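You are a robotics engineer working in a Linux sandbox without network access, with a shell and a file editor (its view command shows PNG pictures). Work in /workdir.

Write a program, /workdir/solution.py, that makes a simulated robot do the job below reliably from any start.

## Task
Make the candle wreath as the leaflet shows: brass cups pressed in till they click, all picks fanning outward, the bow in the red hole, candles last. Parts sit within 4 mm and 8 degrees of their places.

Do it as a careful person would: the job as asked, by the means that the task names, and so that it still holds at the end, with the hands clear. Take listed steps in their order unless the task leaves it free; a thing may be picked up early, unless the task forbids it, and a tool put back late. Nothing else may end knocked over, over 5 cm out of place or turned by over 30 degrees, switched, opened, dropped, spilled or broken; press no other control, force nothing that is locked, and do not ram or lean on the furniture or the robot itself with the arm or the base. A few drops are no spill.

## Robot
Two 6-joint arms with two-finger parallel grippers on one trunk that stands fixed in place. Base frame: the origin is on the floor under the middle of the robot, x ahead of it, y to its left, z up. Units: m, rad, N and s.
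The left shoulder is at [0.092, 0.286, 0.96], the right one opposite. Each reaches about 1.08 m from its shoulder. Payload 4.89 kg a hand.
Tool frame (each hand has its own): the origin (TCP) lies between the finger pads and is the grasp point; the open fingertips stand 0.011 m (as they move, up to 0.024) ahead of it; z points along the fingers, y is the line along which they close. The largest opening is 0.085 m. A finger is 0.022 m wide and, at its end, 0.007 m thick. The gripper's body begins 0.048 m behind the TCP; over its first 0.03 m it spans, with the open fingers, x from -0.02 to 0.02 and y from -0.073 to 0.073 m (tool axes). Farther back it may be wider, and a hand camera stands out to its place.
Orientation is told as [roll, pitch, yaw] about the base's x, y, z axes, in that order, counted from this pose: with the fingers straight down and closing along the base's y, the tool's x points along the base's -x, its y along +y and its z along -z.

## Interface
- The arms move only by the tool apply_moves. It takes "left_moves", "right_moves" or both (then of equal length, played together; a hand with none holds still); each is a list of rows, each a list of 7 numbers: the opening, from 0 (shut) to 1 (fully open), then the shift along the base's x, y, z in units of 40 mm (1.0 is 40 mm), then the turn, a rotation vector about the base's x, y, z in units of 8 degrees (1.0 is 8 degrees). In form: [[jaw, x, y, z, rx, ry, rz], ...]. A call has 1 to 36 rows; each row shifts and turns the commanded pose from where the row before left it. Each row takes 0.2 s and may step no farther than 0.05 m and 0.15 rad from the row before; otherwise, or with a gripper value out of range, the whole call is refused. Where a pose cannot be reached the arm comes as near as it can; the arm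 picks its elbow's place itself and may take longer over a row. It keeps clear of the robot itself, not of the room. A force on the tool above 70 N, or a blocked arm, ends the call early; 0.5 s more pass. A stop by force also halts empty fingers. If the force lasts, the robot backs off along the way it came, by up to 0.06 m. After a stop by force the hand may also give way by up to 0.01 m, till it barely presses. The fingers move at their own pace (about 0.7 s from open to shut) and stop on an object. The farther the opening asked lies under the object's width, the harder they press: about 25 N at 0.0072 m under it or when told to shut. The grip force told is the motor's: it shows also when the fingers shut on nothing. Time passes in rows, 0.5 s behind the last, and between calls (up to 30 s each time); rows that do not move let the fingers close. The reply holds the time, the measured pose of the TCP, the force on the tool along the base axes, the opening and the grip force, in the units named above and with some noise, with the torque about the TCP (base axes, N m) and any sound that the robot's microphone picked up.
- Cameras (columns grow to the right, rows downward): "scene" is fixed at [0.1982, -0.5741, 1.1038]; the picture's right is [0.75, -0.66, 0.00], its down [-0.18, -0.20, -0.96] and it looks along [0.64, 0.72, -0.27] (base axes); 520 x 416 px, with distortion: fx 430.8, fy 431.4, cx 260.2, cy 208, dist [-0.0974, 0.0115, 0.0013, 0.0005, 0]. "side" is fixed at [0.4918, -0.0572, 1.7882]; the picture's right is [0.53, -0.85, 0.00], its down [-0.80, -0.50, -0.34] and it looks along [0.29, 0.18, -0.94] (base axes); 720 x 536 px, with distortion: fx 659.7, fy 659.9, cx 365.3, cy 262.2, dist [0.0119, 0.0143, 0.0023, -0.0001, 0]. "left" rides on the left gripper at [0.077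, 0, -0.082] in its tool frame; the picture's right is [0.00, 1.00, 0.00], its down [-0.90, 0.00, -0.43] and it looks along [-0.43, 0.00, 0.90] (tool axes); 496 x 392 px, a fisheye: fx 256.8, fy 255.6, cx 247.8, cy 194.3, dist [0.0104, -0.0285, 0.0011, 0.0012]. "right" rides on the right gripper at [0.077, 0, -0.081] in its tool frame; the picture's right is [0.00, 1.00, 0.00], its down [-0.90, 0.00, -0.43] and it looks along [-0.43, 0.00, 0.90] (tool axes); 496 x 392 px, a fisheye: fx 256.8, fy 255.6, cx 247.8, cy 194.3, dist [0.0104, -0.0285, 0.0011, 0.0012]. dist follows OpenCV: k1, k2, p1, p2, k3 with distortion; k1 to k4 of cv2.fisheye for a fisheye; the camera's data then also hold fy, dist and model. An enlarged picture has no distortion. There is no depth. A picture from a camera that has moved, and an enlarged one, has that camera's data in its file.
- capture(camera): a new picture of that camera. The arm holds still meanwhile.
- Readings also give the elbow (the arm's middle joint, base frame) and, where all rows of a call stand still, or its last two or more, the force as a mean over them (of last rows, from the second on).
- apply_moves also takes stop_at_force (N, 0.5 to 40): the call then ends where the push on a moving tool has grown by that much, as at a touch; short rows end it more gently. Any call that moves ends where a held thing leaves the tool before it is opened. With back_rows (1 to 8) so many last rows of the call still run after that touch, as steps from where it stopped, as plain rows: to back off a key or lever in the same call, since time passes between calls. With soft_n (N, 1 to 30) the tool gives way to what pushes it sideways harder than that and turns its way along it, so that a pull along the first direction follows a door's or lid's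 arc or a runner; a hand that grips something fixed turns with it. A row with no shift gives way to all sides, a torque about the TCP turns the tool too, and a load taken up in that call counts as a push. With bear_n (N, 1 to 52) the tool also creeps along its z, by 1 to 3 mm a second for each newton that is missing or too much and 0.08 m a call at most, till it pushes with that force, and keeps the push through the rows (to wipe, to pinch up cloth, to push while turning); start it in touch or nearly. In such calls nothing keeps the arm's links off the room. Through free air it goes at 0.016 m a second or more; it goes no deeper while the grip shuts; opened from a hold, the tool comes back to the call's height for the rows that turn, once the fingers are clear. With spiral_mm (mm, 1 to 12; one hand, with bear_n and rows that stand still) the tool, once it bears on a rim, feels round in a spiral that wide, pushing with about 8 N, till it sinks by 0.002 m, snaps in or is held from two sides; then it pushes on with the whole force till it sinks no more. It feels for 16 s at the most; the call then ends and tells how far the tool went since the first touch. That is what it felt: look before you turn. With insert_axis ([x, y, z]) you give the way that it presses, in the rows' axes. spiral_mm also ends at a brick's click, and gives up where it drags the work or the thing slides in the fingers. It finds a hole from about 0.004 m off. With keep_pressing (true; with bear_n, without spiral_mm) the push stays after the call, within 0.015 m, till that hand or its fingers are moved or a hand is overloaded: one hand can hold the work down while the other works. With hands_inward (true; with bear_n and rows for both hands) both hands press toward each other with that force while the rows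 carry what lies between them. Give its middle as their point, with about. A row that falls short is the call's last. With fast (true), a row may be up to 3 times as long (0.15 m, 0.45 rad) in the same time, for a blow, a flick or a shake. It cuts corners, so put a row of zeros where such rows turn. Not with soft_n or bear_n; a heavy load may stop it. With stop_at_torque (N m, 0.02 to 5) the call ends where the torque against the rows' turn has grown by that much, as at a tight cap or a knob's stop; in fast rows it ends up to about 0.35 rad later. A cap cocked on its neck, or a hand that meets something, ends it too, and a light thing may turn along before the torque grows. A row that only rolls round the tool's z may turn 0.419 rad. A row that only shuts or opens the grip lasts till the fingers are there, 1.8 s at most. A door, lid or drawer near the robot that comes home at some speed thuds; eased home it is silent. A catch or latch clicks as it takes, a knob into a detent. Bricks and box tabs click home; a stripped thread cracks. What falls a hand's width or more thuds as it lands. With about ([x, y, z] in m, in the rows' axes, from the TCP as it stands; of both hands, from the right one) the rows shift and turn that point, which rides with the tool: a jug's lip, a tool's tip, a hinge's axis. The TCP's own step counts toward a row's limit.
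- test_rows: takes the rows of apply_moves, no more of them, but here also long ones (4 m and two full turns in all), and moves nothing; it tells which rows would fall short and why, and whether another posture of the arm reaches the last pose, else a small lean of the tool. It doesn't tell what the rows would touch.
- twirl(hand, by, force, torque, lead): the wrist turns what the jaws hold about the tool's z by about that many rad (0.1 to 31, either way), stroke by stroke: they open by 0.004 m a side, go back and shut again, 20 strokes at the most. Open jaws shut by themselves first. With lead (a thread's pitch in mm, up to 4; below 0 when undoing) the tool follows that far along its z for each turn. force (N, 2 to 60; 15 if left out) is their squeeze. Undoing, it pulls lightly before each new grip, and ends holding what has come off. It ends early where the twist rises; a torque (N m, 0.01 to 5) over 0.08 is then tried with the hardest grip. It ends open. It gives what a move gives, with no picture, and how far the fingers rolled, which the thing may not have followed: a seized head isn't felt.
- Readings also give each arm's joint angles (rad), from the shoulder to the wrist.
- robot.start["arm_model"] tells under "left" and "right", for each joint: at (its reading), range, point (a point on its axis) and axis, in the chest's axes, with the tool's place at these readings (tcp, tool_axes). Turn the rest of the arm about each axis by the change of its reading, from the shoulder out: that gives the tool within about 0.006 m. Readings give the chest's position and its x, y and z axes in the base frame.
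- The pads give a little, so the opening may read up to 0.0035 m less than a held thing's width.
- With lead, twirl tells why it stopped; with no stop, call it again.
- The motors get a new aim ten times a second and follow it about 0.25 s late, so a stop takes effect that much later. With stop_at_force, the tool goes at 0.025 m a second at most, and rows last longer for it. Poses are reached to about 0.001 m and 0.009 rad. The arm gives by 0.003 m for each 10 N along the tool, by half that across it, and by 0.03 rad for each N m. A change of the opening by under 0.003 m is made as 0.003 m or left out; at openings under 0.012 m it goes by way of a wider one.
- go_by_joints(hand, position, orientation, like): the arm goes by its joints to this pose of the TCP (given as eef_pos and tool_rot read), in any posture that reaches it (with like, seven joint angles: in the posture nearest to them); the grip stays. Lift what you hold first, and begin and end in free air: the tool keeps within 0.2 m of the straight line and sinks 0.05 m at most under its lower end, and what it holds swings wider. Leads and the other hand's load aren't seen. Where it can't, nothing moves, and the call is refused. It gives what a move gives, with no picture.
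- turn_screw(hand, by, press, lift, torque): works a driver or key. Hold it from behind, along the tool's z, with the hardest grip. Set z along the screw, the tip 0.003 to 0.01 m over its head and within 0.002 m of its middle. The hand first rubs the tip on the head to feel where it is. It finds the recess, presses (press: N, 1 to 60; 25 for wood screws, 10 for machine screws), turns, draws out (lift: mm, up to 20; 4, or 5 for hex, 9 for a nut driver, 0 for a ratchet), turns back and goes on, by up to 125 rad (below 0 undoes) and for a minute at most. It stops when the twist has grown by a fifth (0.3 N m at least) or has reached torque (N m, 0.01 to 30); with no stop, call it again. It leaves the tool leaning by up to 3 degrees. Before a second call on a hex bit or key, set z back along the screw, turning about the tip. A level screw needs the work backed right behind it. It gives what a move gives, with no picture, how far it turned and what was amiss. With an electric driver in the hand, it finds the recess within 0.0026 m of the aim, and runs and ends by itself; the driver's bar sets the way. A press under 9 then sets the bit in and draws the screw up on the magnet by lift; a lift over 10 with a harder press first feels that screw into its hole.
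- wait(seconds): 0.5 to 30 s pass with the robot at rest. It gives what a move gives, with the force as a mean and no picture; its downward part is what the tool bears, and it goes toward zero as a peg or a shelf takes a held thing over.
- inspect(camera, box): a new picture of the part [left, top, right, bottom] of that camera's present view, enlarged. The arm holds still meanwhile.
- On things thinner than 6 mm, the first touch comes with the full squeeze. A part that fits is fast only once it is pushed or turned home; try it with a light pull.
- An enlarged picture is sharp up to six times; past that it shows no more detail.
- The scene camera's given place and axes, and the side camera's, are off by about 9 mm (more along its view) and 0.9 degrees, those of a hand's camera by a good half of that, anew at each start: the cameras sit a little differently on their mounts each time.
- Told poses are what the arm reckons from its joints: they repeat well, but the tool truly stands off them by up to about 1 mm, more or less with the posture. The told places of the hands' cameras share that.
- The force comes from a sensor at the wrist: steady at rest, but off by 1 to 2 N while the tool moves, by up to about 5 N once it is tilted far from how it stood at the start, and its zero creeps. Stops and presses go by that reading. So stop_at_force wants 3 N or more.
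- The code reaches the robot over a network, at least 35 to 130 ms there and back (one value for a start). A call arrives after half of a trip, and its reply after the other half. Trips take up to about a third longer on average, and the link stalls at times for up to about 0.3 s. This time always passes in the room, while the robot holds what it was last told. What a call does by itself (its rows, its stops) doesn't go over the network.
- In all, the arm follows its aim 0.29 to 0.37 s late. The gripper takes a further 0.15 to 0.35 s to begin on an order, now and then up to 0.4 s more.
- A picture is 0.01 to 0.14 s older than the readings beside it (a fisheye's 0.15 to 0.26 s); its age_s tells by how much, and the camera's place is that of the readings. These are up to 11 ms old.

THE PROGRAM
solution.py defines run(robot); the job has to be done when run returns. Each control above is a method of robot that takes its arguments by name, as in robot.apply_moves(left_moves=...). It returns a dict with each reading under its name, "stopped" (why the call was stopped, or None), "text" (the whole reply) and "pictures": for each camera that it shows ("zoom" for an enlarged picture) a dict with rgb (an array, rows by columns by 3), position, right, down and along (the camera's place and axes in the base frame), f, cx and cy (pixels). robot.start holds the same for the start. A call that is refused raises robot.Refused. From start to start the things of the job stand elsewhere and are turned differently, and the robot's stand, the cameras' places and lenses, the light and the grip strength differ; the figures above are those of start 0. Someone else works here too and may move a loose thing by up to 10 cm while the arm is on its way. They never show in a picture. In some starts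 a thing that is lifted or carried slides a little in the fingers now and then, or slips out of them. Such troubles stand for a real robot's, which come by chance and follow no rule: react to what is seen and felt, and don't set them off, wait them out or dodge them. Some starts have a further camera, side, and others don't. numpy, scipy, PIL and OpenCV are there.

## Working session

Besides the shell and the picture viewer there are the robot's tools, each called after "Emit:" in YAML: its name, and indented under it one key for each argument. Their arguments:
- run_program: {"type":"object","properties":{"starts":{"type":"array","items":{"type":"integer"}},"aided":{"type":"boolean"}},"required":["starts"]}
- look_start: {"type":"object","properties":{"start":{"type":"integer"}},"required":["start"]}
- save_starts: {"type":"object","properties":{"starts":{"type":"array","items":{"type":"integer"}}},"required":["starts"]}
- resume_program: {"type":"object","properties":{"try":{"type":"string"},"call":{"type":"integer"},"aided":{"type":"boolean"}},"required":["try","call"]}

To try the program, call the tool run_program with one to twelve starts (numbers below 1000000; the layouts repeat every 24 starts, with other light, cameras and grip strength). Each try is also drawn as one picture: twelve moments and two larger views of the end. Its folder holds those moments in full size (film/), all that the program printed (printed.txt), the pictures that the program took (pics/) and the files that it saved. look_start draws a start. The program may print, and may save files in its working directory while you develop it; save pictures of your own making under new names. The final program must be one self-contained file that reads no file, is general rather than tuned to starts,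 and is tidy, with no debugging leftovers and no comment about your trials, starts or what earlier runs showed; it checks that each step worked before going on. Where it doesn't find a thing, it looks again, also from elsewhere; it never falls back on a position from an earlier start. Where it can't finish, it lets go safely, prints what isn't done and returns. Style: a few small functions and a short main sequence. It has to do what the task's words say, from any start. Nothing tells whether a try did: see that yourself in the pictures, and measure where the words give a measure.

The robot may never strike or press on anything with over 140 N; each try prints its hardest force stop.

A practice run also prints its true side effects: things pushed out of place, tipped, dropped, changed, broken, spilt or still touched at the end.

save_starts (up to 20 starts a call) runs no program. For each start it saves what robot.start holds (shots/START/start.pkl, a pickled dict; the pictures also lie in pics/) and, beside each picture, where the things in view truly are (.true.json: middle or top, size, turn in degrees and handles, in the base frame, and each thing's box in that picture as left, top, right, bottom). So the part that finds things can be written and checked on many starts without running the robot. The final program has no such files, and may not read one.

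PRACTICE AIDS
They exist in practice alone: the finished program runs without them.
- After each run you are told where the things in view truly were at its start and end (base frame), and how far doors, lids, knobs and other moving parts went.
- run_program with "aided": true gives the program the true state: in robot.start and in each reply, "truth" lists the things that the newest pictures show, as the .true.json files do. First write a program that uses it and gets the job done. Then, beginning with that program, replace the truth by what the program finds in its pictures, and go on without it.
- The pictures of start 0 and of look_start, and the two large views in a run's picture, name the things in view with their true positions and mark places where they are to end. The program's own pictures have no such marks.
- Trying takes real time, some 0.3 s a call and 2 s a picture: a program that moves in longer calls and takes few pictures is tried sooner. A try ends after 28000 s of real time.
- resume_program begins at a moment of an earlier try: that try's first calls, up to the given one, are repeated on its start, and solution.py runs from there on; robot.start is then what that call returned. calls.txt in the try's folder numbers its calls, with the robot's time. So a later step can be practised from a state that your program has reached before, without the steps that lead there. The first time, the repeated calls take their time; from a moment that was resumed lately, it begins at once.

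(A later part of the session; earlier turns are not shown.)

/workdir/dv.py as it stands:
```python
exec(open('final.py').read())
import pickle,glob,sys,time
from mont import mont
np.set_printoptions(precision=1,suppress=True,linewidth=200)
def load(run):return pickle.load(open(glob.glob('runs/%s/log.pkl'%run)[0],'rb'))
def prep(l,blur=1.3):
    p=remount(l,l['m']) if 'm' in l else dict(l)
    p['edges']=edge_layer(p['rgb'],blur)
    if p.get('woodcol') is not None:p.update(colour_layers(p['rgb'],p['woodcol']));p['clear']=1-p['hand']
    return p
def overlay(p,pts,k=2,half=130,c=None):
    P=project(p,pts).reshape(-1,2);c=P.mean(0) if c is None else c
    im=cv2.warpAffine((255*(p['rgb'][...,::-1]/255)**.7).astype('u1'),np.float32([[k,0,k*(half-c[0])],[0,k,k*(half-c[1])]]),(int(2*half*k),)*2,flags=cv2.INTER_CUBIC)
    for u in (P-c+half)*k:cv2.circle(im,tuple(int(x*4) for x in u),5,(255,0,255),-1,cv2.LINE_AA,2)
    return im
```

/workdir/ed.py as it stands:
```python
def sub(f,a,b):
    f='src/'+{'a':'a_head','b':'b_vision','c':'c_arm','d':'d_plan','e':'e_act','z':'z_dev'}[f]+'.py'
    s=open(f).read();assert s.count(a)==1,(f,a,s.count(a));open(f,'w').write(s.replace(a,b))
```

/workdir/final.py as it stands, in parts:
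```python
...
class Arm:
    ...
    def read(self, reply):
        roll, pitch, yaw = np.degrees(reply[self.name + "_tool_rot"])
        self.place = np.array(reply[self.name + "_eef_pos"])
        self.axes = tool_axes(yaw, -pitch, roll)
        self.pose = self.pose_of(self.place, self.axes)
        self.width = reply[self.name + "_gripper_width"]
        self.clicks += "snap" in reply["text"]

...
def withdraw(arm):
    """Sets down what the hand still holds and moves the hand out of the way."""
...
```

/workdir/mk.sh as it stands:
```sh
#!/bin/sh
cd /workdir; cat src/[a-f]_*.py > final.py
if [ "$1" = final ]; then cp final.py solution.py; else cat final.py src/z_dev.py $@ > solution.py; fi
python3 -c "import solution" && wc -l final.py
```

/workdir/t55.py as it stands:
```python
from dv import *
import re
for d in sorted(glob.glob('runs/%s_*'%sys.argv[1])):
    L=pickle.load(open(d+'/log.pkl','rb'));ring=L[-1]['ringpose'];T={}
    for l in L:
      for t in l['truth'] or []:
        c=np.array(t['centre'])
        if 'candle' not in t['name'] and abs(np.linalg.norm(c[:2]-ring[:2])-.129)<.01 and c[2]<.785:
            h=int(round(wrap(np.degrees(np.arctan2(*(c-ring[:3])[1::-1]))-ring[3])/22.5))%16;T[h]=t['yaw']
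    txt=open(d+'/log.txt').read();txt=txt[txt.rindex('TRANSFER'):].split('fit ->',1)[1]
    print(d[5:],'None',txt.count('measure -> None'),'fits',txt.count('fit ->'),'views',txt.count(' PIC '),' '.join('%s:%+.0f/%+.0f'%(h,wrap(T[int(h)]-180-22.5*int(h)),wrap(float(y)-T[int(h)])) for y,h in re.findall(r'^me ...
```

```bash
cd /workdir && mkdir -p old/src_026 && cp src/*.py old/src_026/ && ls start0 start0/pics && python3 -c "
import json
d=json.load(open('shots/0/pics/000_side.true.json'));print([(k,type(v).__name__) for k,v in d.items()]);print({k:v for k,v in d.items() if k!='things'});print(set(k for t in d['things'] for k in t), set(t['name'] for t in d['things']))"
```

```text
start0:
pics

start0/pics:
000_left.json
000_left.png
000_right.json
000_right.png
000_scene.json
000_scene.png
000_side.json
000_side.png
[('time_s', 'float'), ('things', 'list')]
{'time_s': 0.0}
{'yaw', 'box', 'name', 'size', 'tilt', 'centre', 'foot_top_z'} {'dinner candle', 'fern pick', 'willow pick', 'bow pick', 'bud pick', 'berry pick'}
```

View /workdir/start0/pics/000_side.png

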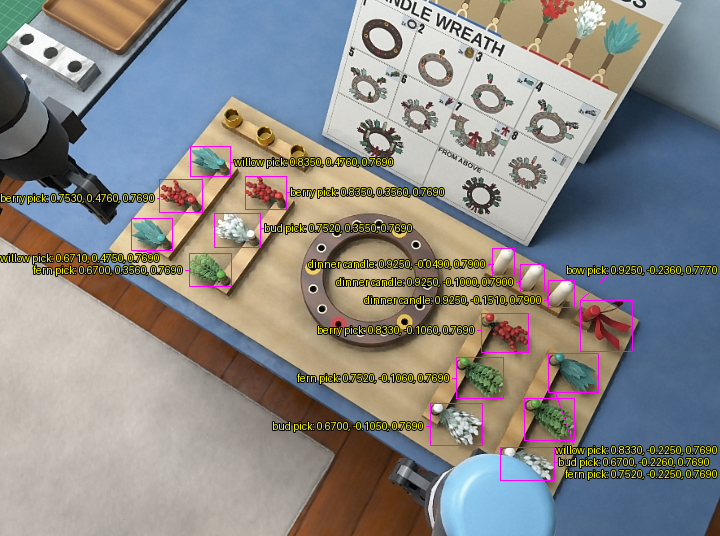

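```bash
cd /workdir && python3 - <<'E'
from ed import sub
sub('a','import functools\n','import contextlib\nimport functools\n')
sub('e','''    for arm in bench.arms:
        withdraw(arm)
''','''    finally:
        for arm in bench.arms:
            with contextlib.suppress(Trouble, robot.Refused):
                withdraw(arm)
''')
E
./mk.sh; tail -42 final.py
```

```text
1215 final.py
        seen = arm.face(part.at, arm.bearing(part.at), 0, 0.25) and measure(arm, part)
        if not (seen and sits_right(seen, arm.ring, part.hole, slack=7)):
            fit(bench, part, part.hole, slack=7)


def do_step(bench, kind, free_holes):
    astray = fit(bench, choose(bench, kind, free_holes), free_holes[0], slack=4)
    if astray:
        look_over(bench)


def withdraw(arm):
    """Sets down what the hand still holds and moves the hand out of the way."""
    if arm.opening == 0:
        if arm.width > 0.005:
            lower(arm, 0.13, force=5)
        arm.go(opening=min(FULL_OPEN, arm.width + 0.015))
    if arm.ring is not None and arm.place[2] < over(arm, arm.pose)[2]:
        arm.go(over(arm, arm.pose), step=0.02)
    arm.park()


def run(robot):
    bench = Bench([Arm(robot, "left"), Arm(robot, "right")])
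    steps = [(kind, numbers[i:]) for kind, numbers in LEAFLET for i in range(len(numbers))]
    try:
        for arm in bench.arms:
            bench.clear_for(arm)
            calibrate(arm)
        survey(bench, [kind for kind, _ in steps])
        while steps:
            do_step(bench, *steps[0])
            steps.pop(0)
        look_over(bench)
        print("The wreath is finished.")
    except (Trouble, robot.Refused) as trouble:
        left = ", ".join(f"{kind} in hole {numbers[0]}" for kind, numbers in steps)
        print(f"Stopped: {trouble}. Not done: {left or 'the last look-over'}.")
    finally:
        for arm in bench.arms:
            with contextlib.suppress(Trouble, robot.Refused):
                withdraw(arm)
```

Emit:
run_program:
  starts: [33,34,35,36,37,38,39,40,41,42,43,44]
  aided: true

```text
start 33: the program ran to its end; ended at 694 s after 367 calls; force stops 0; side effects: none; picture: runs/027_start33/film.png
truly, at the start (base frame, m): dinner candle middle [0.925, -0.199, 0.79], turned -90.0 degrees; dinner candle middle [0.925, -0.25, 0.79], turned -90.0 degrees; dinner candle middle [0.925, -0.301, 0.79], turned -90.0 degrees; willow pick middle [0.835, 0.326, 0.769], turned 90.0 degrees; willow pick middle [0.833, -0.375, 0.769], turned -90.0 degrees; willow pick middle [0.671, 0.325, 0.769], turned 90.0 degrees; bud pick middle [0.67, -0.376, 0.769], turned -90.0 degrees; bud pick middle [0.67, -0.255, 0.769], turned -90.0 degrees; bud pick middle [0.752, 0.205, 0.769], turned 90.0 degrees; fern pick middle [0.752, -0.256, 0.769], turned -90.0 degrees; fern pick middle [0.752, -0.375, 0.769], turned -90.0 degrees; fern pick middle [0.67, 0.206, 0.769], turned 90.0 degrees; berry pick middle [0.833, -0.256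, 0.769], turned -90.0 degrees; berry pick middle [0.753, 0.326, 0.769], turned 90.0 degrees; berry pick middle [0.835, 0.206, 0.769], turned 90.0 degrees; bow pick middle [0.925, -0.386, 0.777], turned -90.0 degrees
truly, at the end (base frame, m): dinner candle middle [0.895, -0.026, 0.818], turned -70.0 degrees; dinner candle middle [0.763, -0.112, 0.818], turned -70.0 degrees; dinner candle middle [0.763, 0.063, 0.818], turned -90.0 degrees; willow pick middle [0.92, 0.024, 0.773], turned 21.0 degrees; willow pick middle [0.799, -0.154, 0.773], turned -91.0 degrees; willow pick middle [0.709, 0.066, 0.773], turned 135.0 degrees; bud pick middle [0.892, 0.066, 0.773], turned 45.0 degrees; bud pick middle [0.849, -0.144, 0.773], turned -69.0 degrees; bud pick middle [0.681, 0.024, 0.773], turned 159.0 degrees; fern pick middle [0.892, -0.116, 0.773], turned -45.0 degrees; fern pick middle [0.681, -0.076, 0.773], turned -156.0 degrees; fern pick middle [0.849, 0.094, 0.773], turned 69.0 degrees; berry pick middle [0.708, -0.116, 0.773], turned -135.0 degrees; berry pick middle [0.918, -0.077, 0.773], turned -26.0 degrees; berry pick middle [0.8, 0.104, 0.773], turned 91.0 degrees; bow pick middle [0.672, -0.026, 0.781], turned -178.0 degrees
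The wreath is finished.

start 34: the program ran to its end; ended at 664 s after 351 calls; force stops 0; side effects: none; picture: runs/027_start34/film.png
truly, at the start (base frame, m): dinner candle middle [0.925, -0.149, 0.79], turned -90.0 degrees; dinner candle middle [0.925, -0.2, 0.79], turned -90.0 degrees; dinner candle middle [0.925, -0.251, 0.79], turned -90.0 degrees; willow pick middle [0.835, 0.376, 0.769], turned 90.0 degrees; willow pick middle [0.833, -0.325, 0.769], turned -90.0 degrees; willow pick middle [0.671, 0.375, 0.769], turned 90.0 degrees; bud pick middle [0.67, -0.326, 0.769], turned -90.0 degrees; bud pick middle [0.67, -0.205, 0.769], turned -90.0 degrees; bud pick middle [0.752, 0.255, 0.769], turned 90.0 degrees; fern pick middle [0.752, -0.206, 0.769], turned -90.0 degrees; fern pick middle [0.752, -0.325, 0.769], turned -90.0 degrees; fern pick middle [0.67, 0.256, 0.769], turned 90.0 degrees; berry pick middle [0.833, -0.206, 0.769], turned -90.0 degrees; berry pick middle [0.753, 0.376, 0.769], turned 90.0 degrees; berry pick middle [0.835, 0.256, 0.769], turned 90.0 degrees; bow pick middle [0.925, -0.336, 0.777], turned -90.0 degrees
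truly, at the end (base frame, m): dinner candle middle [0.895, 0.024, 0.818], turned -50.0 degrees; dinner candle middle [0.761, -0.062, 0.818], turned -71.0 degrees; dinner candle middle [0.763, 0.113, 0.818], turned -90.0 degrees; willow pick middle [0.708, 0.117, 0.773], turned 134.0 degrees; willow pick middle [0.801, -0.104, 0.773], turned -85.0 degrees; willow pick middle [0.919, 0.072, 0.773], turned 20.0 degrees; bud pick middle [0.892, 0.115, 0.773], turned 45.0 degrees; bud pick middle [0.85, -0.094, 0.774], turned -65.0 degrees; bud pick middle [0.68, 0.074, 0.773], turned 160.0 degrees; fern pick middle [0.891, -0.067, 0.773], turned -45.0 degrees; fern pick middle [0.68, -0.025, 0.773], turned -156.0 degrees; fern pick middle [0.85, 0.143, 0.773], turned 66.0 degrees; berry pick middle [0.707, -0.066, 0.773], turned -135.0 degrees; berry pick middle [0.917, -0.027, 0.773], turned -24.0 degrees; berry pick middle [0.801, 0.154, 0.773], turned 89.0 degrees; bow pick middle [0.671, 0.025, 0.781], turned -179.0 degrees
The wreath is finished.

start 35: the program ran to its end; ended at 638 s after 342 calls; force stops 0; side effects: none; picture: runs/027_start35/film.png
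truly, at the start (base frame, m): dinner candle middle [0.925, -0.149, 0.79], turned -90.0 degrees; dinner candle middle [0.925, -0.2, 0.79], turned -90.0 degrees; dinner candle middle [0.925, -0.251, 0.79], turned -90.0 degrees; willow pick middle [0.835, 0.376, 0.769], turned 90.0 degrees; willow pick middle [0.833, -0.325, 0.769], turned -90.0 degrees; willow pick middle [0.671, 0.375, 0.769], turned 90.0 degrees; bud pick middle [0.67, -0.326, 0.769], turned -90.0 degrees; bud pick middle [0.67, -0.205, 0.769], turned -90.0 degrees; bud pick middle [0.752, 0.255, 0.769], turned 90.0 degrees; fern pick middle [0.752, -0.206, 0.769], turned -90.0 degrees; fern pick middle [0.752, -0.325, 0.769], turned -90.0 degrees; fern pick middle [0.67, 0.256, 0.769], turned 90.0 degrees; berry pick middle [0.833, -0.206, 0.769], turned -90.0 degrees; berry pick middle [0.753, 0.376, 0.769], turned 90.0 degrees; berry pick middle [0.835, 0.256, 0.769], turned 90.0 degrees; bow pick middle [0.925, -0.336, 0.777], turned -90.0 degrees
truly, at the end (base frame, m): dinner candle middle [0.895, 0.025, 0.818], turned -73.0 degrees; dinner candle middle [0.763, -0.063, 0.818], turned -70.0 degrees; dinner candle middle [0.763, 0.112, 0.818], turned -90.0 degrees; willow pick middle [0.709, 0.117, 0.773], turned 135.0 degrees; willow pick middle [0.798, -0.104, 0.773], turned -92.0 degrees; willow pick middle [0.919, 0.075, 0.773], turned 24.0 degrees; bud pick middle [0.892, 0.116, 0.773], turned 45.0 degrees; bud pick middle [0.849, -0.094, 0.773], turned -69.0 degrees; bud pick middle [0.681, 0.076, 0.773], turned 155.0 degrees; fern pick middle [0.892, -0.066, 0.773], turned -45.0 degrees; fern pick middle [0.68, -0.024, 0.773], turned -159.0 degrees; fern pick middle [0.85, 0.144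, 0.773], turned 67.0 degrees; berry pick middle [0.709, -0.066, 0.773], turned -135.0 degrees; berry pick middle [0.919, -0.025, 0.773], turned -22.0 degrees; berry pick middle [0.801, 0.154, 0.773], turned 89.0 degrees; bow pick middle [0.672, 0.025, 0.781], turned -180.0 degrees
28 SHIFT willow [-2.  2.  2.] 5
The wreath is finished.

start 36: the program ran to its end; ended at 646 s after 342 calls; force stops 0; side effects: none; picture: runs/027_start36/film.png
truly, at the start (base frame, m): dinner candle middle [0.925, -0.149, 0.79], turned -90.0 degrees; dinner candle middle [0.925, -0.2, 0.79], turned -90.0 degrees; dinner candle middle [0.925, -0.251, 0.79], turned -90.0 degrees; willow pick middle [0.835, 0.376, 0.769], turned 90.0 degrees; willow pick middle [0.833, -0.325, 0.769], turned -90.0 degrees; willow pick middle [0.671, 0.375, 0.769], turned 90.0 degrees; bud pick middle [0.67, -0.326, 0.769], turned -90.0 degrees; bud pick middle [0.67, -0.205, 0.769], turned -90.0 degrees; bud pick middle [0.752, 0.255, 0.769], turned 90.0 degrees; fern pick middle [0.752, -0.206, 0.769], turned -90.0 degrees; fern pick middle [0.752, -0.325, 0.769], turned -90.0 degrees; fern pick middle [0.67, 0.256, 0.769], turned 90.0 degrees; berry pick middle [0.833, -0.206, 0.769], turned -90.0 degrees; berry pick middle [0.753, 0.376, 0.769], turned 90.0 degrees; berry pick middle [0.835, 0.256, 0.769], turned 90.0 degrees; bow pick middle [0.925, -0.336, 0.777], turned -90.0 degrees
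truly, at the end (base frame, m): dinner candle middle [0.763, 0.113, 0.818], turned -90.0 degrees; dinner candle middle [0.895, 0.025, 0.818], turned -110.0 degrees; dinner candle middle [0.764, -0.063, 0.818], turned -90.0 degrees; willow pick middle [0.709, 0.117, 0.773], turned 135.0 degrees; willow pick middle [0.8, -0.104, 0.773], turned -90.0 degrees; willow pick middle [0.919, 0.075, 0.773], turned 23.0 degrees; bud pick middle [0.892, 0.116, 0.773], turned 45.0 degrees; bud pick middle [0.85, -0.094, 0.773], turned -67.0 degrees; bud pick middle [0.681, 0.075, 0.773], turned 158.0 degrees; fern pick middle [0.892, -0.066, 0.773], turned -45.0 degrees; fern pick middle [0.681, -0.024, 0.773], turned -158.0 degrees; fern pick middle [0.851, 0.143, 0.774], turned 65.0 degrees; berry pick middle [0.708, -0.066, 0.773], turned -135.0 degrees; berry pick middle [0.919, -0.025, 0.773], turned -21.0 degrees; berry pick middle [0.801, 0.154, 0.773], turned 89.0 degrees; bow pick middle [0.672, 0.025, 0.781], turned -180.0 degrees
The wreath is finished.

start 37: the program ran to its end; ended at 653 s after 344 calls; force stops 0; side effects: none; picture: runs/027_start37/film.png
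truly, at the start (base frame, m): dinner candle middle [0.925, -0.149, 0.79], turned -90.0 degrees; dinner candle middle [0.925, -0.2, 0.79], turned -90.0 degrees; dinner candle middle [0.925, -0.251, 0.79], turned -90.0 degrees; willow pick middle [0.835, 0.376, 0.769], turned 90.0 degrees; willow pick middle [0.833, -0.325, 0.769], turned -90.0 degrees; willow pick middle [0.671, 0.375, 0.769], turned 90.0 degrees; bud pick middle [0.67, -0.326, 0.769], turned -90.0 degrees; bud pick middle [0.67, -0.205, 0.769], turned -90.0 degrees; bud pick middle [0.752, 0.255, 0.769], turned 90.0 degrees; fern pick middle [0.752, -0.206, 0.769], turned -90.0 degrees; fern pick middle [0.752, -0.325, 0.769], turned -90.0 degrees; fern pick middle [0.67, 0.256, 0.769], turned 90.0 degrees; berry pick middle [0.833, -0.206, 0.769], turned -90.0 degrees; berry pick middle [0.753, 0.376, 0.769], turned 90.0 degrees; berry pick middle [0.835, 0.256, 0.769], turned 90.0 degrees; bow pick middle [0.925, -0.336, 0.777], turned -90.0 degrees
truly, at the end (base frame, m): dinner candle middle [0.895, 0.026, 0.818], turned -70.0 degrees; dinner candle middle [0.764, -0.063, 0.818], turned -70.0 degrees; dinner candle middle [0.763, 0.112, 0.818], turned -90.0 degrees; willow pick middle [0.709, 0.117, 0.773], turned 135.0 degrees; willow pick middle [0.799, -0.104, 0.773], turned -90.0 degrees; willow pick middle [0.919, 0.075, 0.773], turned 24.0 degrees; bud pick middle [0.85, -0.094, 0.773], turned -68.0 degrees; bud pick middle [0.682, 0.076, 0.773], turned 154.0 degrees; bud pick middle [0.892, 0.116, 0.773], turned 45.0 degrees; fern pick middle [0.681, -0.025, 0.773], turned -156.0 degrees; fern pick middle [0.892, -0.066, 0.773], turned -45.0 degrees; fern pick middle [0.849,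 0.144, 0.773], turned 68.0 degrees; berry pick middle [0.708, -0.066, 0.773], turned -135.0 degrees; berry pick middle [0.92, -0.023, 0.773], turned -19.0 degrees; berry pick middle [0.799, 0.154, 0.773], turned 92.0 degrees; bow pick middle [0.672, 0.024, 0.781], turned -178.0 degrees
31 SHIFT willow [-9.  3. -2.] 17
43 SHIFT bud [-1.  3. -0.] 5
The wreath is finished.

start 38: the program ran to its end; ended at 787 s after 414 calls; force stops 0; side effects: none; picture: runs/027_start38/film.png
truly, at the start (base frame, m): dinner candle middle [0.925, -0.149, 0.79], turned -90.0 degrees; dinner candle middle [0.925, -0.2, 0.79], turned -90.0 degrees; dinner candle middle [0.925, -0.251, 0.79], turned -90.0 degrees; willow pick middle [0.835, 0.376, 0.769], turned 90.0 degrees; willow pick middle [0.833, -0.325, 0.769], turned -90.0 degrees; willow pick middle [0.671, 0.375, 0.769], turned 90.0 degrees; bud pick middle [0.67, -0.326, 0.769], turned -90.0 degrees; bud pick middle [0.67, -0.205, 0.769], turned -90.0 degrees; bud pick middle [0.752, 0.255, 0.769], turned 90.0 degrees; fern pick middle [0.752, -0.206, 0.769], turned -90.0 degrees; fern pick middle [0.752, -0.325, 0.769], turned -90.0 degrees; fern pick middle [0.67, 0.256, 0.769], turned 90.0 degrees; berry pick middle [0.833, -0.206, 0.769], turned -90.0 degrees; berry pick middle [0.753, 0.376, 0.769], turned 90.0 degrees; berry pick middle [0.835, 0.256, 0.769], turned 90.0 degrees; bow pick middle [0.925, -0.336, 0.777], turned -90.0 degrees
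truly, at the end (base frame, m): dinner candle middle [0.763, 0.113, 0.818], turned -90.0 degrees; dinner candle middle [0.895, 0.025, 0.818], turned -110.0 degrees; dinner candle middle [0.764, -0.063, 0.818], turned -90.0 degrees; willow pick middle [0.709, 0.117, 0.773], turned 135.0 degrees; willow pick middle [0.799, -0.104, 0.773], turned -92.0 degrees; willow pick middle [0.919, 0.075, 0.773], turned 24.0 degrees; bud pick middle [0.892, 0.116, 0.773], turned 45.0 degrees; bud pick middle [0.85, -0.094, 0.773], turned -68.0 degrees; bud pick middle [0.68, 0.074, 0.773], turned 160.0 degrees; fern pick middle [0.892, -0.066, 0.773], turned -45.0 degrees; fern pick middle [0.681, -0.025, 0.773], turned -156.0 degrees; fern pick middle [0.85, 0.144, 0.773], turned 67.0 degrees; berry pick middle [0.708, -0.066, 0.773], turned -135.0 degrees; berry pick middle [0.919, -0.025, 0.773], turned -22.0 degrees; berry pick middle [0.8, 0.154, 0.773], turned 90.0 degrees; bow pick middle [0.672, 0.024, 0.781], turned -178.0 degrees
52 SHIFT fern [13. 12.  3.] 35
53 SHIFT fern [14. 12.  3.] 35
244 again fern t15 s0.37 c2 -> 1
70 SHIFT fern [ 1.  2. -1.] 4
257 again fern t7 s0.84 c1 -> 1
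The wreath is finished.

start 39: the program ran to its end; ended at 621 s after 341 calls; force stops 0; side effects: none; picture: runs/027_start39/film.png
truly, at the start (base frame, m): dinner candle middle [0.925, -0.149, 0.79], turned -90.0 degrees; dinner candle middle [0.925, -0.2, 0.79], turned -90.0 degrees; dinner candle middle [0.925, -0.251, 0.79], turned -90.0 degrees; willow pick middle [0.835, 0.376, 0.769], turned 90.0 degrees; willow pick middle [0.833, -0.325, 0.769], turned -90.0 degrees; willow pick middle [0.671, 0.375, 0.769], turned 90.0 degrees; bud pick middle [0.67, -0.326, 0.769], turned -90.0 degrees; bud pick middle [0.67, -0.205, 0.769], turned -90.0 degrees; bud pick middle [0.752, 0.255, 0.769], turned 90.0 degrees; fern pick middle [0.752, -0.206, 0.769], turned -90.0 degrees; fern pick middle [0.752, -0.325, 0.769], turned -90.0 degrees; fern pick middle [0.67, 0.256, 0.769], turned 90.0 degrees; berry pick middle [0.833, -0.206, 0.769], turned -90.0 degrees; berry pick middle [0.753, 0.376, 0.769], turned 90.0 degrees; berry pick middle [0.835, 0.256, 0.769], turned 90.0 degrees; bow pick middle [0.925, -0.336, 0.777], turned -90.0 degrees
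truly, at the end (base frame, m): dinner candle middle [0.763, 0.113, 0.818], turned -90.0 degrees; dinner candle middle [0.895, 0.024, 0.818], turned -110.0 degrees; dinner candle middle [0.763, -0.063, 0.818], turned -90.0 degrees; willow pick middle [0.709, 0.116, 0.773], turned 135.0 degrees; willow pick middle [0.799, -0.104, 0.773], turned -91.0 degrees; willow pick middle [0.919, 0.074, 0.773], turned 22.0 degrees; bud pick middle [0.849, -0.094, 0.773], turned -69.0 degrees; bud pick middle [0.681, 0.075, 0.773], turned 156.0 degrees; bud pick middle [0.891, 0.116, 0.773], turned 45.0 degrees; fern pick middle [0.892, -0.066, 0.773], turned -45.0 degrees; fern pick middle [0.68, -0.023, 0.773], turned -160.0 degrees; fern pick middle [0.85, 0.144, 0.773], turned 66.0 degrees; berry pick middle [0.708, -0.065, 0.773], turned -135.0 degrees; berry pick middle [0.918, -0.027, 0.773], turned -25.0 degrees; berry pick middle [0.801, 0.154, 0.773], turned 90.0 degrees; bow pick middle [0.672, 0.024, 0.781], turned -178.0 degrees
The wreath is finished.

start 40: the program ran to its end; ended at 671 s after 344 calls; force stops 0; side effects: none; picture: runs/027_start40/film.png
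truly, at the start (base frame, m): dinner candle middle [0.925, -0.149, 0.79], turned -90.0 degrees; dinner candle middle [0.925, -0.2, 0.79], turned -90.0 degrees; dinner candle middle [0.925, -0.251, 0.79], turned -90.0 degrees; willow pick middle [0.835, 0.376, 0.769], turned 90.0 degrees; willow pick middle [0.833, -0.325, 0.769], turned -90.0 degrees; willow pick middle [0.671, 0.375, 0.769], turned 90.0 degrees; bud pick middle [0.67, -0.326, 0.769], turned -90.0 degrees; bud pick middle [0.67, -0.205, 0.769], turned -90.0 degrees; bud pick middle [0.752, 0.255, 0.769], turned 90.0 degrees; fern pick middle [0.752, -0.206, 0.769], turned -90.0 degrees; fern pick middle [0.752, -0.325, 0.769], turned -90.0 degrees; fern pick middle [0.67, 0.256, 0.769], turned 90.0 degrees; berry pick middle [0.833, -0.206, 0.769], turned -90.0 degrees; berry pick middle [0.753, 0.376, 0.769], turned 90.0 degrees; berry pick middle [0.835, 0.256, 0.769], turned 90.0 degrees; bow pick middle [0.925, -0.336, 0.777], turned -90.0 degrees
truly, at the end (base frame, m): dinner candle middle [0.895, 0.026, 0.818], turned -70.0 degrees; dinner candle middle [0.763, -0.063, 0.818], turned -70.0 degrees; dinner candle middle [0.763, 0.113, 0.818], turned -90.0 degrees; willow pick middle [0.919, 0.075, 0.773], turned 25.0 degrees; willow pick middle [0.8, -0.104, 0.773], turned -89.0 degrees; willow pick middle [0.709, 0.117, 0.773], turned 135.0 degrees; bud pick middle [0.892, 0.116, 0.773], turned 45.0 degrees; bud pick middle [0.85, -0.094, 0.773], turned -67.0 degrees; bud pick middle [0.681, 0.074, 0.773], turned 158.0 degrees; fern pick middle [0.892, -0.066, 0.773], turned -45.0 degrees; fern pick middle [0.682, -0.026, 0.773], turned -154.0 degrees; fern pick middle [0.85, 0.144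, 0.773], turned 67.0 degrees; berry pick middle [0.709, -0.066, 0.773], turned -135.0 degrees; berry pick middle [0.919, -0.025, 0.773], turned -22.0 degrees; berry pick middle [0.801, 0.154, 0.773], turned 89.0 degrees; bow pick middle [0.672, 0.024, 0.781], turned -179.0 degrees
The wreath is finished.

start 41: the program ran to its end; ended at 637 s after 342 calls; force stops 0; side effects: none; picture: runs/027_start41/film.png
truly, at the start (base frame, m): dinner candle middle [0.925, -0.149, 0.79], turned -90.0 degrees; dinner candle middle [0.925, -0.2, 0.79], turned -90.0 degrees; dinner candle middle [0.925, -0.251, 0.79], turned -90.0 degrees; willow pick middle [0.835, 0.376, 0.769], turned 90.0 degrees; willow pick middle [0.833, -0.325, 0.769], turned -90.0 degrees; willow pick middle [0.671, 0.375, 0.769], turned 90.0 degrees; bud pick middle [0.67, -0.326, 0.769], turned -90.0 degrees; bud pick middle [0.67, -0.205, 0.769], turned -90.0 degrees; bud pick middle [0.752, 0.255, 0.769], turned 90.0 degrees; fern pick middle [0.752, -0.206, 0.769], turned -90.0 degrees; fern pick middle [0.752, -0.325, 0.769], turned -90.0 degrees; fern pick middle [0.67, 0.256, 0.769], turned 90.0 degrees; berry pick middle [0.833, -0.206, 0.769], turned -90.0 degrees; berry pick middle [0.753, 0.376, 0.769], turned 90.0 degrees; berry pick middle [0.835, 0.256, 0.769], turned 90.0 degrees; bow pick middle [0.925, -0.336, 0.777], turned -90.0 degrees
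truly, at the end (base frame, m): dinner candle middle [0.763, 0.112, 0.818], turned -90.0 degrees; dinner candle middle [0.895, 0.025, 0.818], turned -110.0 degrees; dinner candle middle [0.763, -0.063, 0.818], turned -90.0 degrees; willow pick middle [0.71, 0.117, 0.773], turned 135.0 degrees; willow pick middle [0.8, -0.104, 0.773], turned -89.0 degrees; willow pick middle [0.919, 0.075, 0.773], turned 23.0 degrees; bud pick middle [0.849, -0.094, 0.773], turned -68.0 degrees; bud pick middle [0.681, 0.075, 0.773], turned 156.0 degrees; bud pick middle [0.892, 0.116, 0.773], turned 45.0 degrees; fern pick middle [0.892, -0.066, 0.773], turned -45.0 degrees; fern pick middle [0.681, -0.024, 0.773], turned -159.0 degrees; fern pick middle [0.849, 0.144, 0.773], turned 67.0 degrees; berry pick middle [0.708, -0.066, 0.773], turned -135.0 degrees; berry pick middle [0.919, -0.025, 0.773], turned -22.0 degrees; berry pick middle [0.8, 0.154, 0.773], turned 90.0 degrees; bow pick middle [0.672, 0.024, 0.781], turned -178.0 degrees
The wreath is finished.

start 42: the program ran to its end; ended at 656 s after 341 calls; force stops 0; side effects: none; picture: runs/027_start42/film.png
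truly, at the start (base frame, m): dinner candle middle [0.925, -0.149, 0.79], turned -90.0 degrees; dinner candle middle [0.925, -0.2, 0.79], turned -90.0 degrees; dinner candle middle [0.925, -0.251, 0.79], turned -90.0 degrees; willow pick middle [0.835, 0.376, 0.769], turned 90.0 degrees; willow pick middle [0.833, -0.325, 0.769], turned -90.0 degrees; willow pick middle [0.671, 0.375, 0.769], turned 90.0 degrees; bud pick middle [0.67, -0.326, 0.769], turned -90.0 degrees; bud pick middle [0.67, -0.205, 0.769], turned -90.0 degrees; bud pick middle [0.752, 0.255, 0.769], turned 90.0 degrees; fern pick middle [0.752, -0.206, 0.769], turned -90.0 degrees; fern pick middle [0.752, -0.325, 0.769], turned -90.0 degrees; fern pick middle [0.67, 0.256, 0.769], turned 90.0 degrees; berry pick middle [0.833, -0.206, 0.769], turned -90.0 degrees; berry pick middle [0.753, 0.376, 0.769], turned 90.0 degrees; berry pick middle [0.835, 0.256, 0.769], turned 90.0 degrees; bow pick middle [0.925, -0.336, 0.777], turned -90.0 degrees
truly, at the end (base frame, m): dinner candle middle [0.763, 0.113, 0.818], turned -90.0 degrees; dinner candle middle [0.895, 0.025, 0.818], turned -110.0 degrees; dinner candle middle [0.763, -0.063, 0.818], turned -90.0 degrees; willow pick middle [0.708, 0.116, 0.773], turned 135.0 degrees; willow pick middle [0.799, -0.104, 0.773], turned -92.0 degrees; willow pick middle [0.92, 0.074, 0.773], turned 21.0 degrees; bud pick middle [0.892, 0.116, 0.773], turned 45.0 degrees; bud pick middle [0.849, -0.094, 0.773], turned -69.0 degrees; bud pick middle [0.681, 0.074, 0.773], turned 159.0 degrees; fern pick middle [0.892, -0.066, 0.773], turned -45.0 degrees; fern pick middle [0.681, -0.024, 0.773], turned -158.0 degrees; fern pick middle [0.85,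 0.144, 0.773], turned 66.0 degrees; berry pick middle [0.708, -0.066, 0.773], turned -135.0 degrees; berry pick middle [0.92, -0.024, 0.773], turned -20.0 degrees; berry pick middle [0.8, 0.154, 0.773], turned 90.0 degrees; bow pick middle [0.672, 0.024, 0.781], turned -178.0 degrees
The wreath is finished.

start 43: the program ran to its end; ended at 647 s after 341 calls; force stops 0; side effects: none; picture: runs/027_start43/film.png
truly, at the start (base frame, m): dinner candle middle [0.925, -0.149, 0.79], turned -90.0 degrees; dinner candle middle [0.925, -0.2, 0.79], turned -90.0 degrees; dinner candle middle [0.925, -0.251, 0.79], turned -90.0 degrees; willow pick middle [0.835, 0.376, 0.769], turned 90.0 degrees; willow pick middle [0.833, -0.325, 0.769], turned -90.0 degrees; willow pick middle [0.671, 0.375, 0.769], turned 90.0 degrees; bud pick middle [0.67, -0.326, 0.769], turned -90.0 degrees; bud pick middle [0.67, -0.205, 0.769], turned -90.0 degrees; bud pick middle [0.752, 0.255, 0.769], turned 90.0 degrees; fern pick middle [0.752, -0.206, 0.769], turned -90.0 degrees; fern pick middle [0.752, -0.325, 0.769], turned -90.0 degrees; fern pick middle [0.67, 0.256, 0.769], turned 90.0 degrees; berry pick middle [0.833, -0.206, 0.769], turned -90.0 degrees; berry pick middle [0.753, 0.376, 0.769], turned 90.0 degrees; berry pick middle [0.835, 0.256, 0.769], turned 90.0 degrees; bow pick middle [0.925, -0.336, 0.777], turned -90.0 degrees
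truly, at the end (base frame, m): dinner candle middle [0.763, 0.113, 0.818], turned -90.0 degrees; dinner candle middle [0.895, 0.025, 0.818], turned -110.0 degrees; dinner candle middle [0.763, -0.062, 0.818], turned -90.0 degrees; willow pick middle [0.709, 0.117, 0.773], turned 135.0 degrees; willow pick middle [0.8, -0.104, 0.773], turned -90.0 degrees; willow pick middle [0.92, 0.073, 0.773], turned 21.0 degrees; bud pick middle [0.892, 0.116, 0.773], turned 45.0 degrees; bud pick middle [0.849, -0.094, 0.773], turned -68.0 degrees; bud pick middle [0.681, 0.075, 0.773], turned 157.0 degrees; fern pick middle [0.892, -0.066, 0.773], turned -45.0 degrees; fern pick middle [0.681, -0.024, 0.773], turned -159.0 degrees; fern pick middle [0.851, 0.143, 0.774], turned 64.0 degrees; berry pick middle [0.708, -0.066, 0.773], turned -135.0 degrees; berry pick middle [0.919, -0.025, 0.773], turned -23.0 degrees; berry pick middle [0.801, 0.154, 0.773], turned 90.0 degrees; bow pick middle [0.672, 0.024, 0.781], turned -178.0 degrees
40 SHIFT bud [1. 2. 0.] 4
The wreath is finished.

start 44: the program ran to its end; ended at 640 s after 342 calls; force stops 0; side effects: none; picture: runs/027_start44/film.png
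truly, at the start (base frame, m): dinner candle middle [0.925, -0.149, 0.79], turned -90.0 degrees; dinner candle middle [0.925, -0.2, 0.79], turned -90.0 degrees; dinner candle middle [0.925, -0.251, 0.79], turned -90.0 degrees; willow pick middle [0.835, 0.376, 0.769], turned 90.0 degrees; willow pick middle [0.833, -0.325, 0.769], turned -90.0 degrees; willow pick middle [0.671, 0.375, 0.769], turned 90.0 degrees; bud pick middle [0.67, -0.326, 0.769], turned -90.0 degrees; bud pick middle [0.67, -0.205, 0.769], turned -90.0 degrees; bud pick middle [0.752, 0.255, 0.769], turned 90.0 degrees; fern pick middle [0.752, -0.206, 0.769], turned -90.0 degrees; fern pick middle [0.752, -0.325, 0.769], turned -90.0 degrees; fern pick middle [0.67, 0.256, 0.769], turned 90.0 degrees; berry pick middle [0.833, -0.206, 0.769], turned -90.0 degrees; berry pick middle [0.753, 0.376, 0.769], turned 90.0 degrees; berry pick middle [0.835, 0.256, 0.769], turned 90.0 degrees; bow pick middle [0.925, -0.336, 0.777], turned -90.0 degrees
truly, at the end (base frame, m): dinner candle middle [0.763, 0.112, 0.818], turned -90.0 degrees; dinner candle middle [0.895, 0.024, 0.818], turned -110.0 degrees; dinner candle middle [0.764, -0.063, 0.818], turned -87.0 degrees; willow pick middle [0.709, 0.117, 0.773], turned 135.0 degrees; willow pick middle [0.798, -0.104, 0.773], turned -92.0 degrees; willow pick middle [0.919, 0.075, 0.773], turned 24.0 degrees; bud pick middle [0.849, -0.094, 0.773], turned -68.0 degrees; bud pick middle [0.681, 0.074, 0.773], turned 159.0 degrees; bud pick middle [0.891, 0.116, 0.773], turned 45.0 degrees; fern pick middle [0.891, -0.066, 0.773], turned -45.0 degrees; fern pick middle [0.681, -0.025, 0.773], turned -157.0 degrees; fern pick middle [0.85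, 0.144, 0.773], turned 66.0 degrees; berry pick middle [0.707, -0.065, 0.773], turned -136.0 degrees; berry pick middle [0.919, -0.025, 0.773], turned -23.0 degrees; berry pick middle [0.8, 0.154, 0.773], turned 91.0 degrees; bow pick middle [0.672, 0.024, 0.781], turned -178.0 degrees
43 SHIFT bud [2. 1. 3.] 5
The wreath is finished.
```

```bash
cd /workdir && python3 t55.py 027 | cut -c1-40 | tr '\n' ';'; echo; python3 - <<'E'
import glob,re,numpy as np
for d in sorted(glob.glob('runs/027_*')):
    t=open(d+'/log.txt').read()
    F=[(np.hypot(*eval(m)[:2]),eval(m)[2]) for m in re.findall(r' F(\[[^\]]*\])',t)]
    print(d[-2:],'spirals',t.count('spiral_mm'),'misses',t.count('seat -> False'),'take-touch',len(re.findall(r' take .*stopped|take .*changed',t)),'maxFxy %.0f maxFz %.0f'%tuple(np.max(F,0)),end=' | ')
E
echo; grep -n -B3 -A3 spiral_mm runs/027_start34/log.txt | grep -v PIC | cut -c1-230 | tail -16
```

```text
027_start33 None 0 fits 0 views 18 0:+2/;027_start34 None 0 fits 0 views 17 0:+1/;027_start35 None 0 fits 0 views 18 0:+0/;027_start36 None 0 fits 0 views 17 0:+0/;027_start37 None 0 fits 0 views 18 0:+2/;027_start38 None 0 fits 0 views 17 0:+2/;027_start39 None 0 fits 0 views 17 0:+2/;027_start40 None 0 fits 0 views 18 0:+1/;027_start41 None 0 fits 0 views 18 0:+2/;027_start42 None 0 fits 0 views 17 0:+2/;027_start43 None 0 fits 0 views 17 0:+2/;027_start44 None 0 fits 0 views 18 0:+2/;
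33 spirals 1 misses 6 take-touch 0 maxFxy 5 maxFz 2 | 34 spirals 3 misses 2 take-touch 0 maxFxy 4 maxFz 6 | 35 spirals 0 misses 0 take-touch 0 maxFxy 6 maxFz 19 | 36 spirals 2 misses 0 take-touch 0 maxFxy 3 maxFz 4 | 37 spirals 2 misses 0 take-touch 0 maxFxy 4 maxFz 2 | 38 spirals 2 misses 0 take-touch 0 maxFxy 3 maxFz 4 | 39 spirals 1 misses 0 take-touch 0 maxFxy 5 maxFz 20 | 40 spirals 0 misses 0 take-touch 0 maxFxy 5 maxFz 18 | 41 spirals 0 misses 0 take-touch 0 maxFxy 6 maxFz 19 | 42 spirals 1 misses 0 take-touch 0 maxFxy 2 maxFz 2 | 43 spirals 1 misses 0 take-touch 0 maxFxy 4 maxFz 20 | 44 spirals 0 misses 0 take-touch 0 maxFxy 6 maxFz 20 | 
83-seat -> True (0.0s)
84-insert -> True (0.1s)
--
102-  79 l 164 insert [0.7617, 0.1102, 0.8166] [ -0.3 -10.   30.1] F[-0.5, 0.2, 0.0] w0.0260   
103-  80 l 166 insert [0.7613, 0.1107, 0.805] [  0.1 -10.   30.1] F[-3.0, 2.2, 1.1] w0.0260 {'stop_at_force': 7} stopped in row 6 (left hand): the force on the tool changed by as much as was asked; the commanded p 
104:  81 l 169 seat [0.7604, 0.1111, 0.7989] [ -0.9 -10.5  30.2] F[0.5, -0.3, 1.7] w0.0260 {'bear_n': 12, 'spiral_mm': 4, 'insert_axis': [0, 0, -1]} stopped in row 2 (left hand): it sank and bears again, or is held from two sides;
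105-  82 l 171 seat [0.7608, 0.1114, 0.7935] [ -0.8 -10.8  30.3] F[0.5, 0.4, -0.2] w0.0260 {'stop_at_force': 22} stopped in row 6 (left hand): the force on the tool changed by as much as was asked; the commanded p heard: snap
106-seat -> True (0.0s)
107-insert -> True (0.0s)
--
442-  297 r 582 insert [0.7615, -0.063, 0.871] [  0.  -15.1   4.7] F[0.7, 0.8, -1.1] w0.0208   
443-  298 r 584 insert [0.761, -0.0626, 0.8622] [  0.  -15.    4.7] F[0.8, 0.0, -1.4] w0.0208 {'stop_at_force': 7} stopped in row 5 (right hand): the force on the tool changed by as much as was asked; the commanded  
444:  299 r 602 seat [0.7575, -0.0624, 0.846] [  0.2 -15.5   4.6] F[1.4, 1.3, 6.0] w0.0208 {'bear_n': 12, 'spiral_mm': 4, 'insert_axis': [0, 0, -1]}  the right tool went since the first touch: [-0.0032, 0.0004, -0.0015]
445-seat -> True (0.0s)
446-insert -> True (0.1s)
447-  300 r 604 let_go [0.7575, -0.0624, 0.846] [  0.2 -15.5   4.6] F[0.8, 0.8, -1.0] w0.0344   
```

```bash
cd /workdir && for s in 33 34; do grep -E "^fit_ring" runs/027_start$s/log.txt | cut -c1-120; awk '/^TRANSFER/{t=$0; sub(/\(\[.*plan\(/," ",t); sub(/ \[0.*-> /," ",t); sub(/\(\[.* y/," y",t); n=0} /seat -> False/{n++} /^insert ->/{if(n)print t, n" misses", $3}' runs/027_start$s/log.txt; done; grep -B8 -A8 -m1 "seat -> False" runs/027_start33/log.txt | grep -v PIC | cut -c1-110
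```

```text
fit_ring -> [[0.8, -0.026, 0.765, -22.845] [-0.002, 0.001, 0.012, -0.003, 0.002, 0.004]] (1.4s)
fit_ring -> [[0.801, -0.025, 0.765, 134.94] [-0.005, 0.004, 0.002, -0.009, -0.005, 0.002]] (1.5s)
TRANSFER [fern left c0.9 fern y64.7 t0 h11 s0.00))] 3 misses True
TRANSFER [berry left c1.3 berry y89.7 t0 h12 s0.00))] 3 misses True
fit_ring -> [[0.8, 0.023, 0.764, 157.502] [0.003, -0.005, -0.018, -0.003, 0.005, 0.004]] (1.4s)
fit_ring -> [[0.801, 0.025, 0.765, 45.09] [-0.004, 0.001, 0.003, -0.001, -0.001, 0.001]] (1.5s)
TRANSFER [willow right c1.0 willow y-89.9 t0 h4 s0.00))] 1 misses True
TRANSFER [berry right c2.1 berry y-134.9 t0 h2 s0.00))] 1 misses True
  185 l 387 take [0.6661, 0.172, 0.8033] [ -1.4 -18.2  50.1] F[0.4, 1.2, 0.7] w0.0272 {'stop_at_force': 8}  
  186 l 388 take [0.6659, 0.1715, 0.8035] [ -1.9 -18.   50.3] F[0.9, 1.5, 0.3] w0.0140   
take -> [[0.011, -0.0, 0.043] [[-0.721, 0.604, -0.341], [0.642, 0.766, -0.0], [0.261, -0.219, -0.94]]] (0.0s)
  187 l 390 carry [0.6666, 0.1713, 0.878] [ -1.9 -17.9  50.3] F[0.9, 0.6, -0.7] w0.0140   
  188 l 393 carry [0.8328, 0.0595, 0.8532] [ -0.4 -19.7  25.1] F[0.7, 0.7, 0.4] w0.0140   
  190 l 394 insert [0.8326, 0.0595, 0.8317] [ -0.1 -20.1  24.5] F[1.1, 0.6, 0.4] w0.0140   
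  191 l 396 insert [0.8324, 0.0599, 0.8203] [ -0.1 -20.1  24.5] F[0.9, 1.0, 0.4] w0.0140 {'stop_at_force': 7} 
seat -> False (0.0s)
  192 l 398 insert [0.8324, 0.0598, 0.8347] [ -0.1 -20.1  24.5] F[1.4, 0.8, -0.7] w0.0140   
  194 l 399 insert [0.8357, 0.0603, 0.8316] [  0.3 -19.8  24.9] F[-0.2, 1.1, 1.1] w0.0140   
  195 l 401 insert [0.8361, 0.0602, 0.8229] [  0.3 -19.8  24.9] F[0.7, 1.1, 1.7] w0.0140 {'stop_at_force': 7} 
seat -> False (0.0s)
  196 l 402 insert [0.8359, 0.0604, 0.8374] [  0.3 -19.7  24.9] F[1.3, 1.0, -0.2] w0.0140   
  198 l 404 insert [0.8297, 0.0581, 0.8312] [ -0.1 -20.1  24.5] F[0.4, 1.4, 0.8] w0.0140   
```

```bash
cd /workdir && cat mk.sh && ./mk.sh final && wc -l solution.py && grep -n -i -E "truth|open\(|pickle|json|imwrite|z_dev|debug|start [0-9]" solution.py | head -20; python -c "import ast;ast.parse(open('solution.py').read())"
```

```text
#!/bin/sh
cd /workdir; cat src/[a-f]_*.py > final.py
if [ "$1" = final ]; then cp final.py solution.py; else cat final.py src/z_dev.py $@ > solution.py; fi
python3 -c "import solution" && wc -l final.py
1215 final.py
1215 solution.py
```

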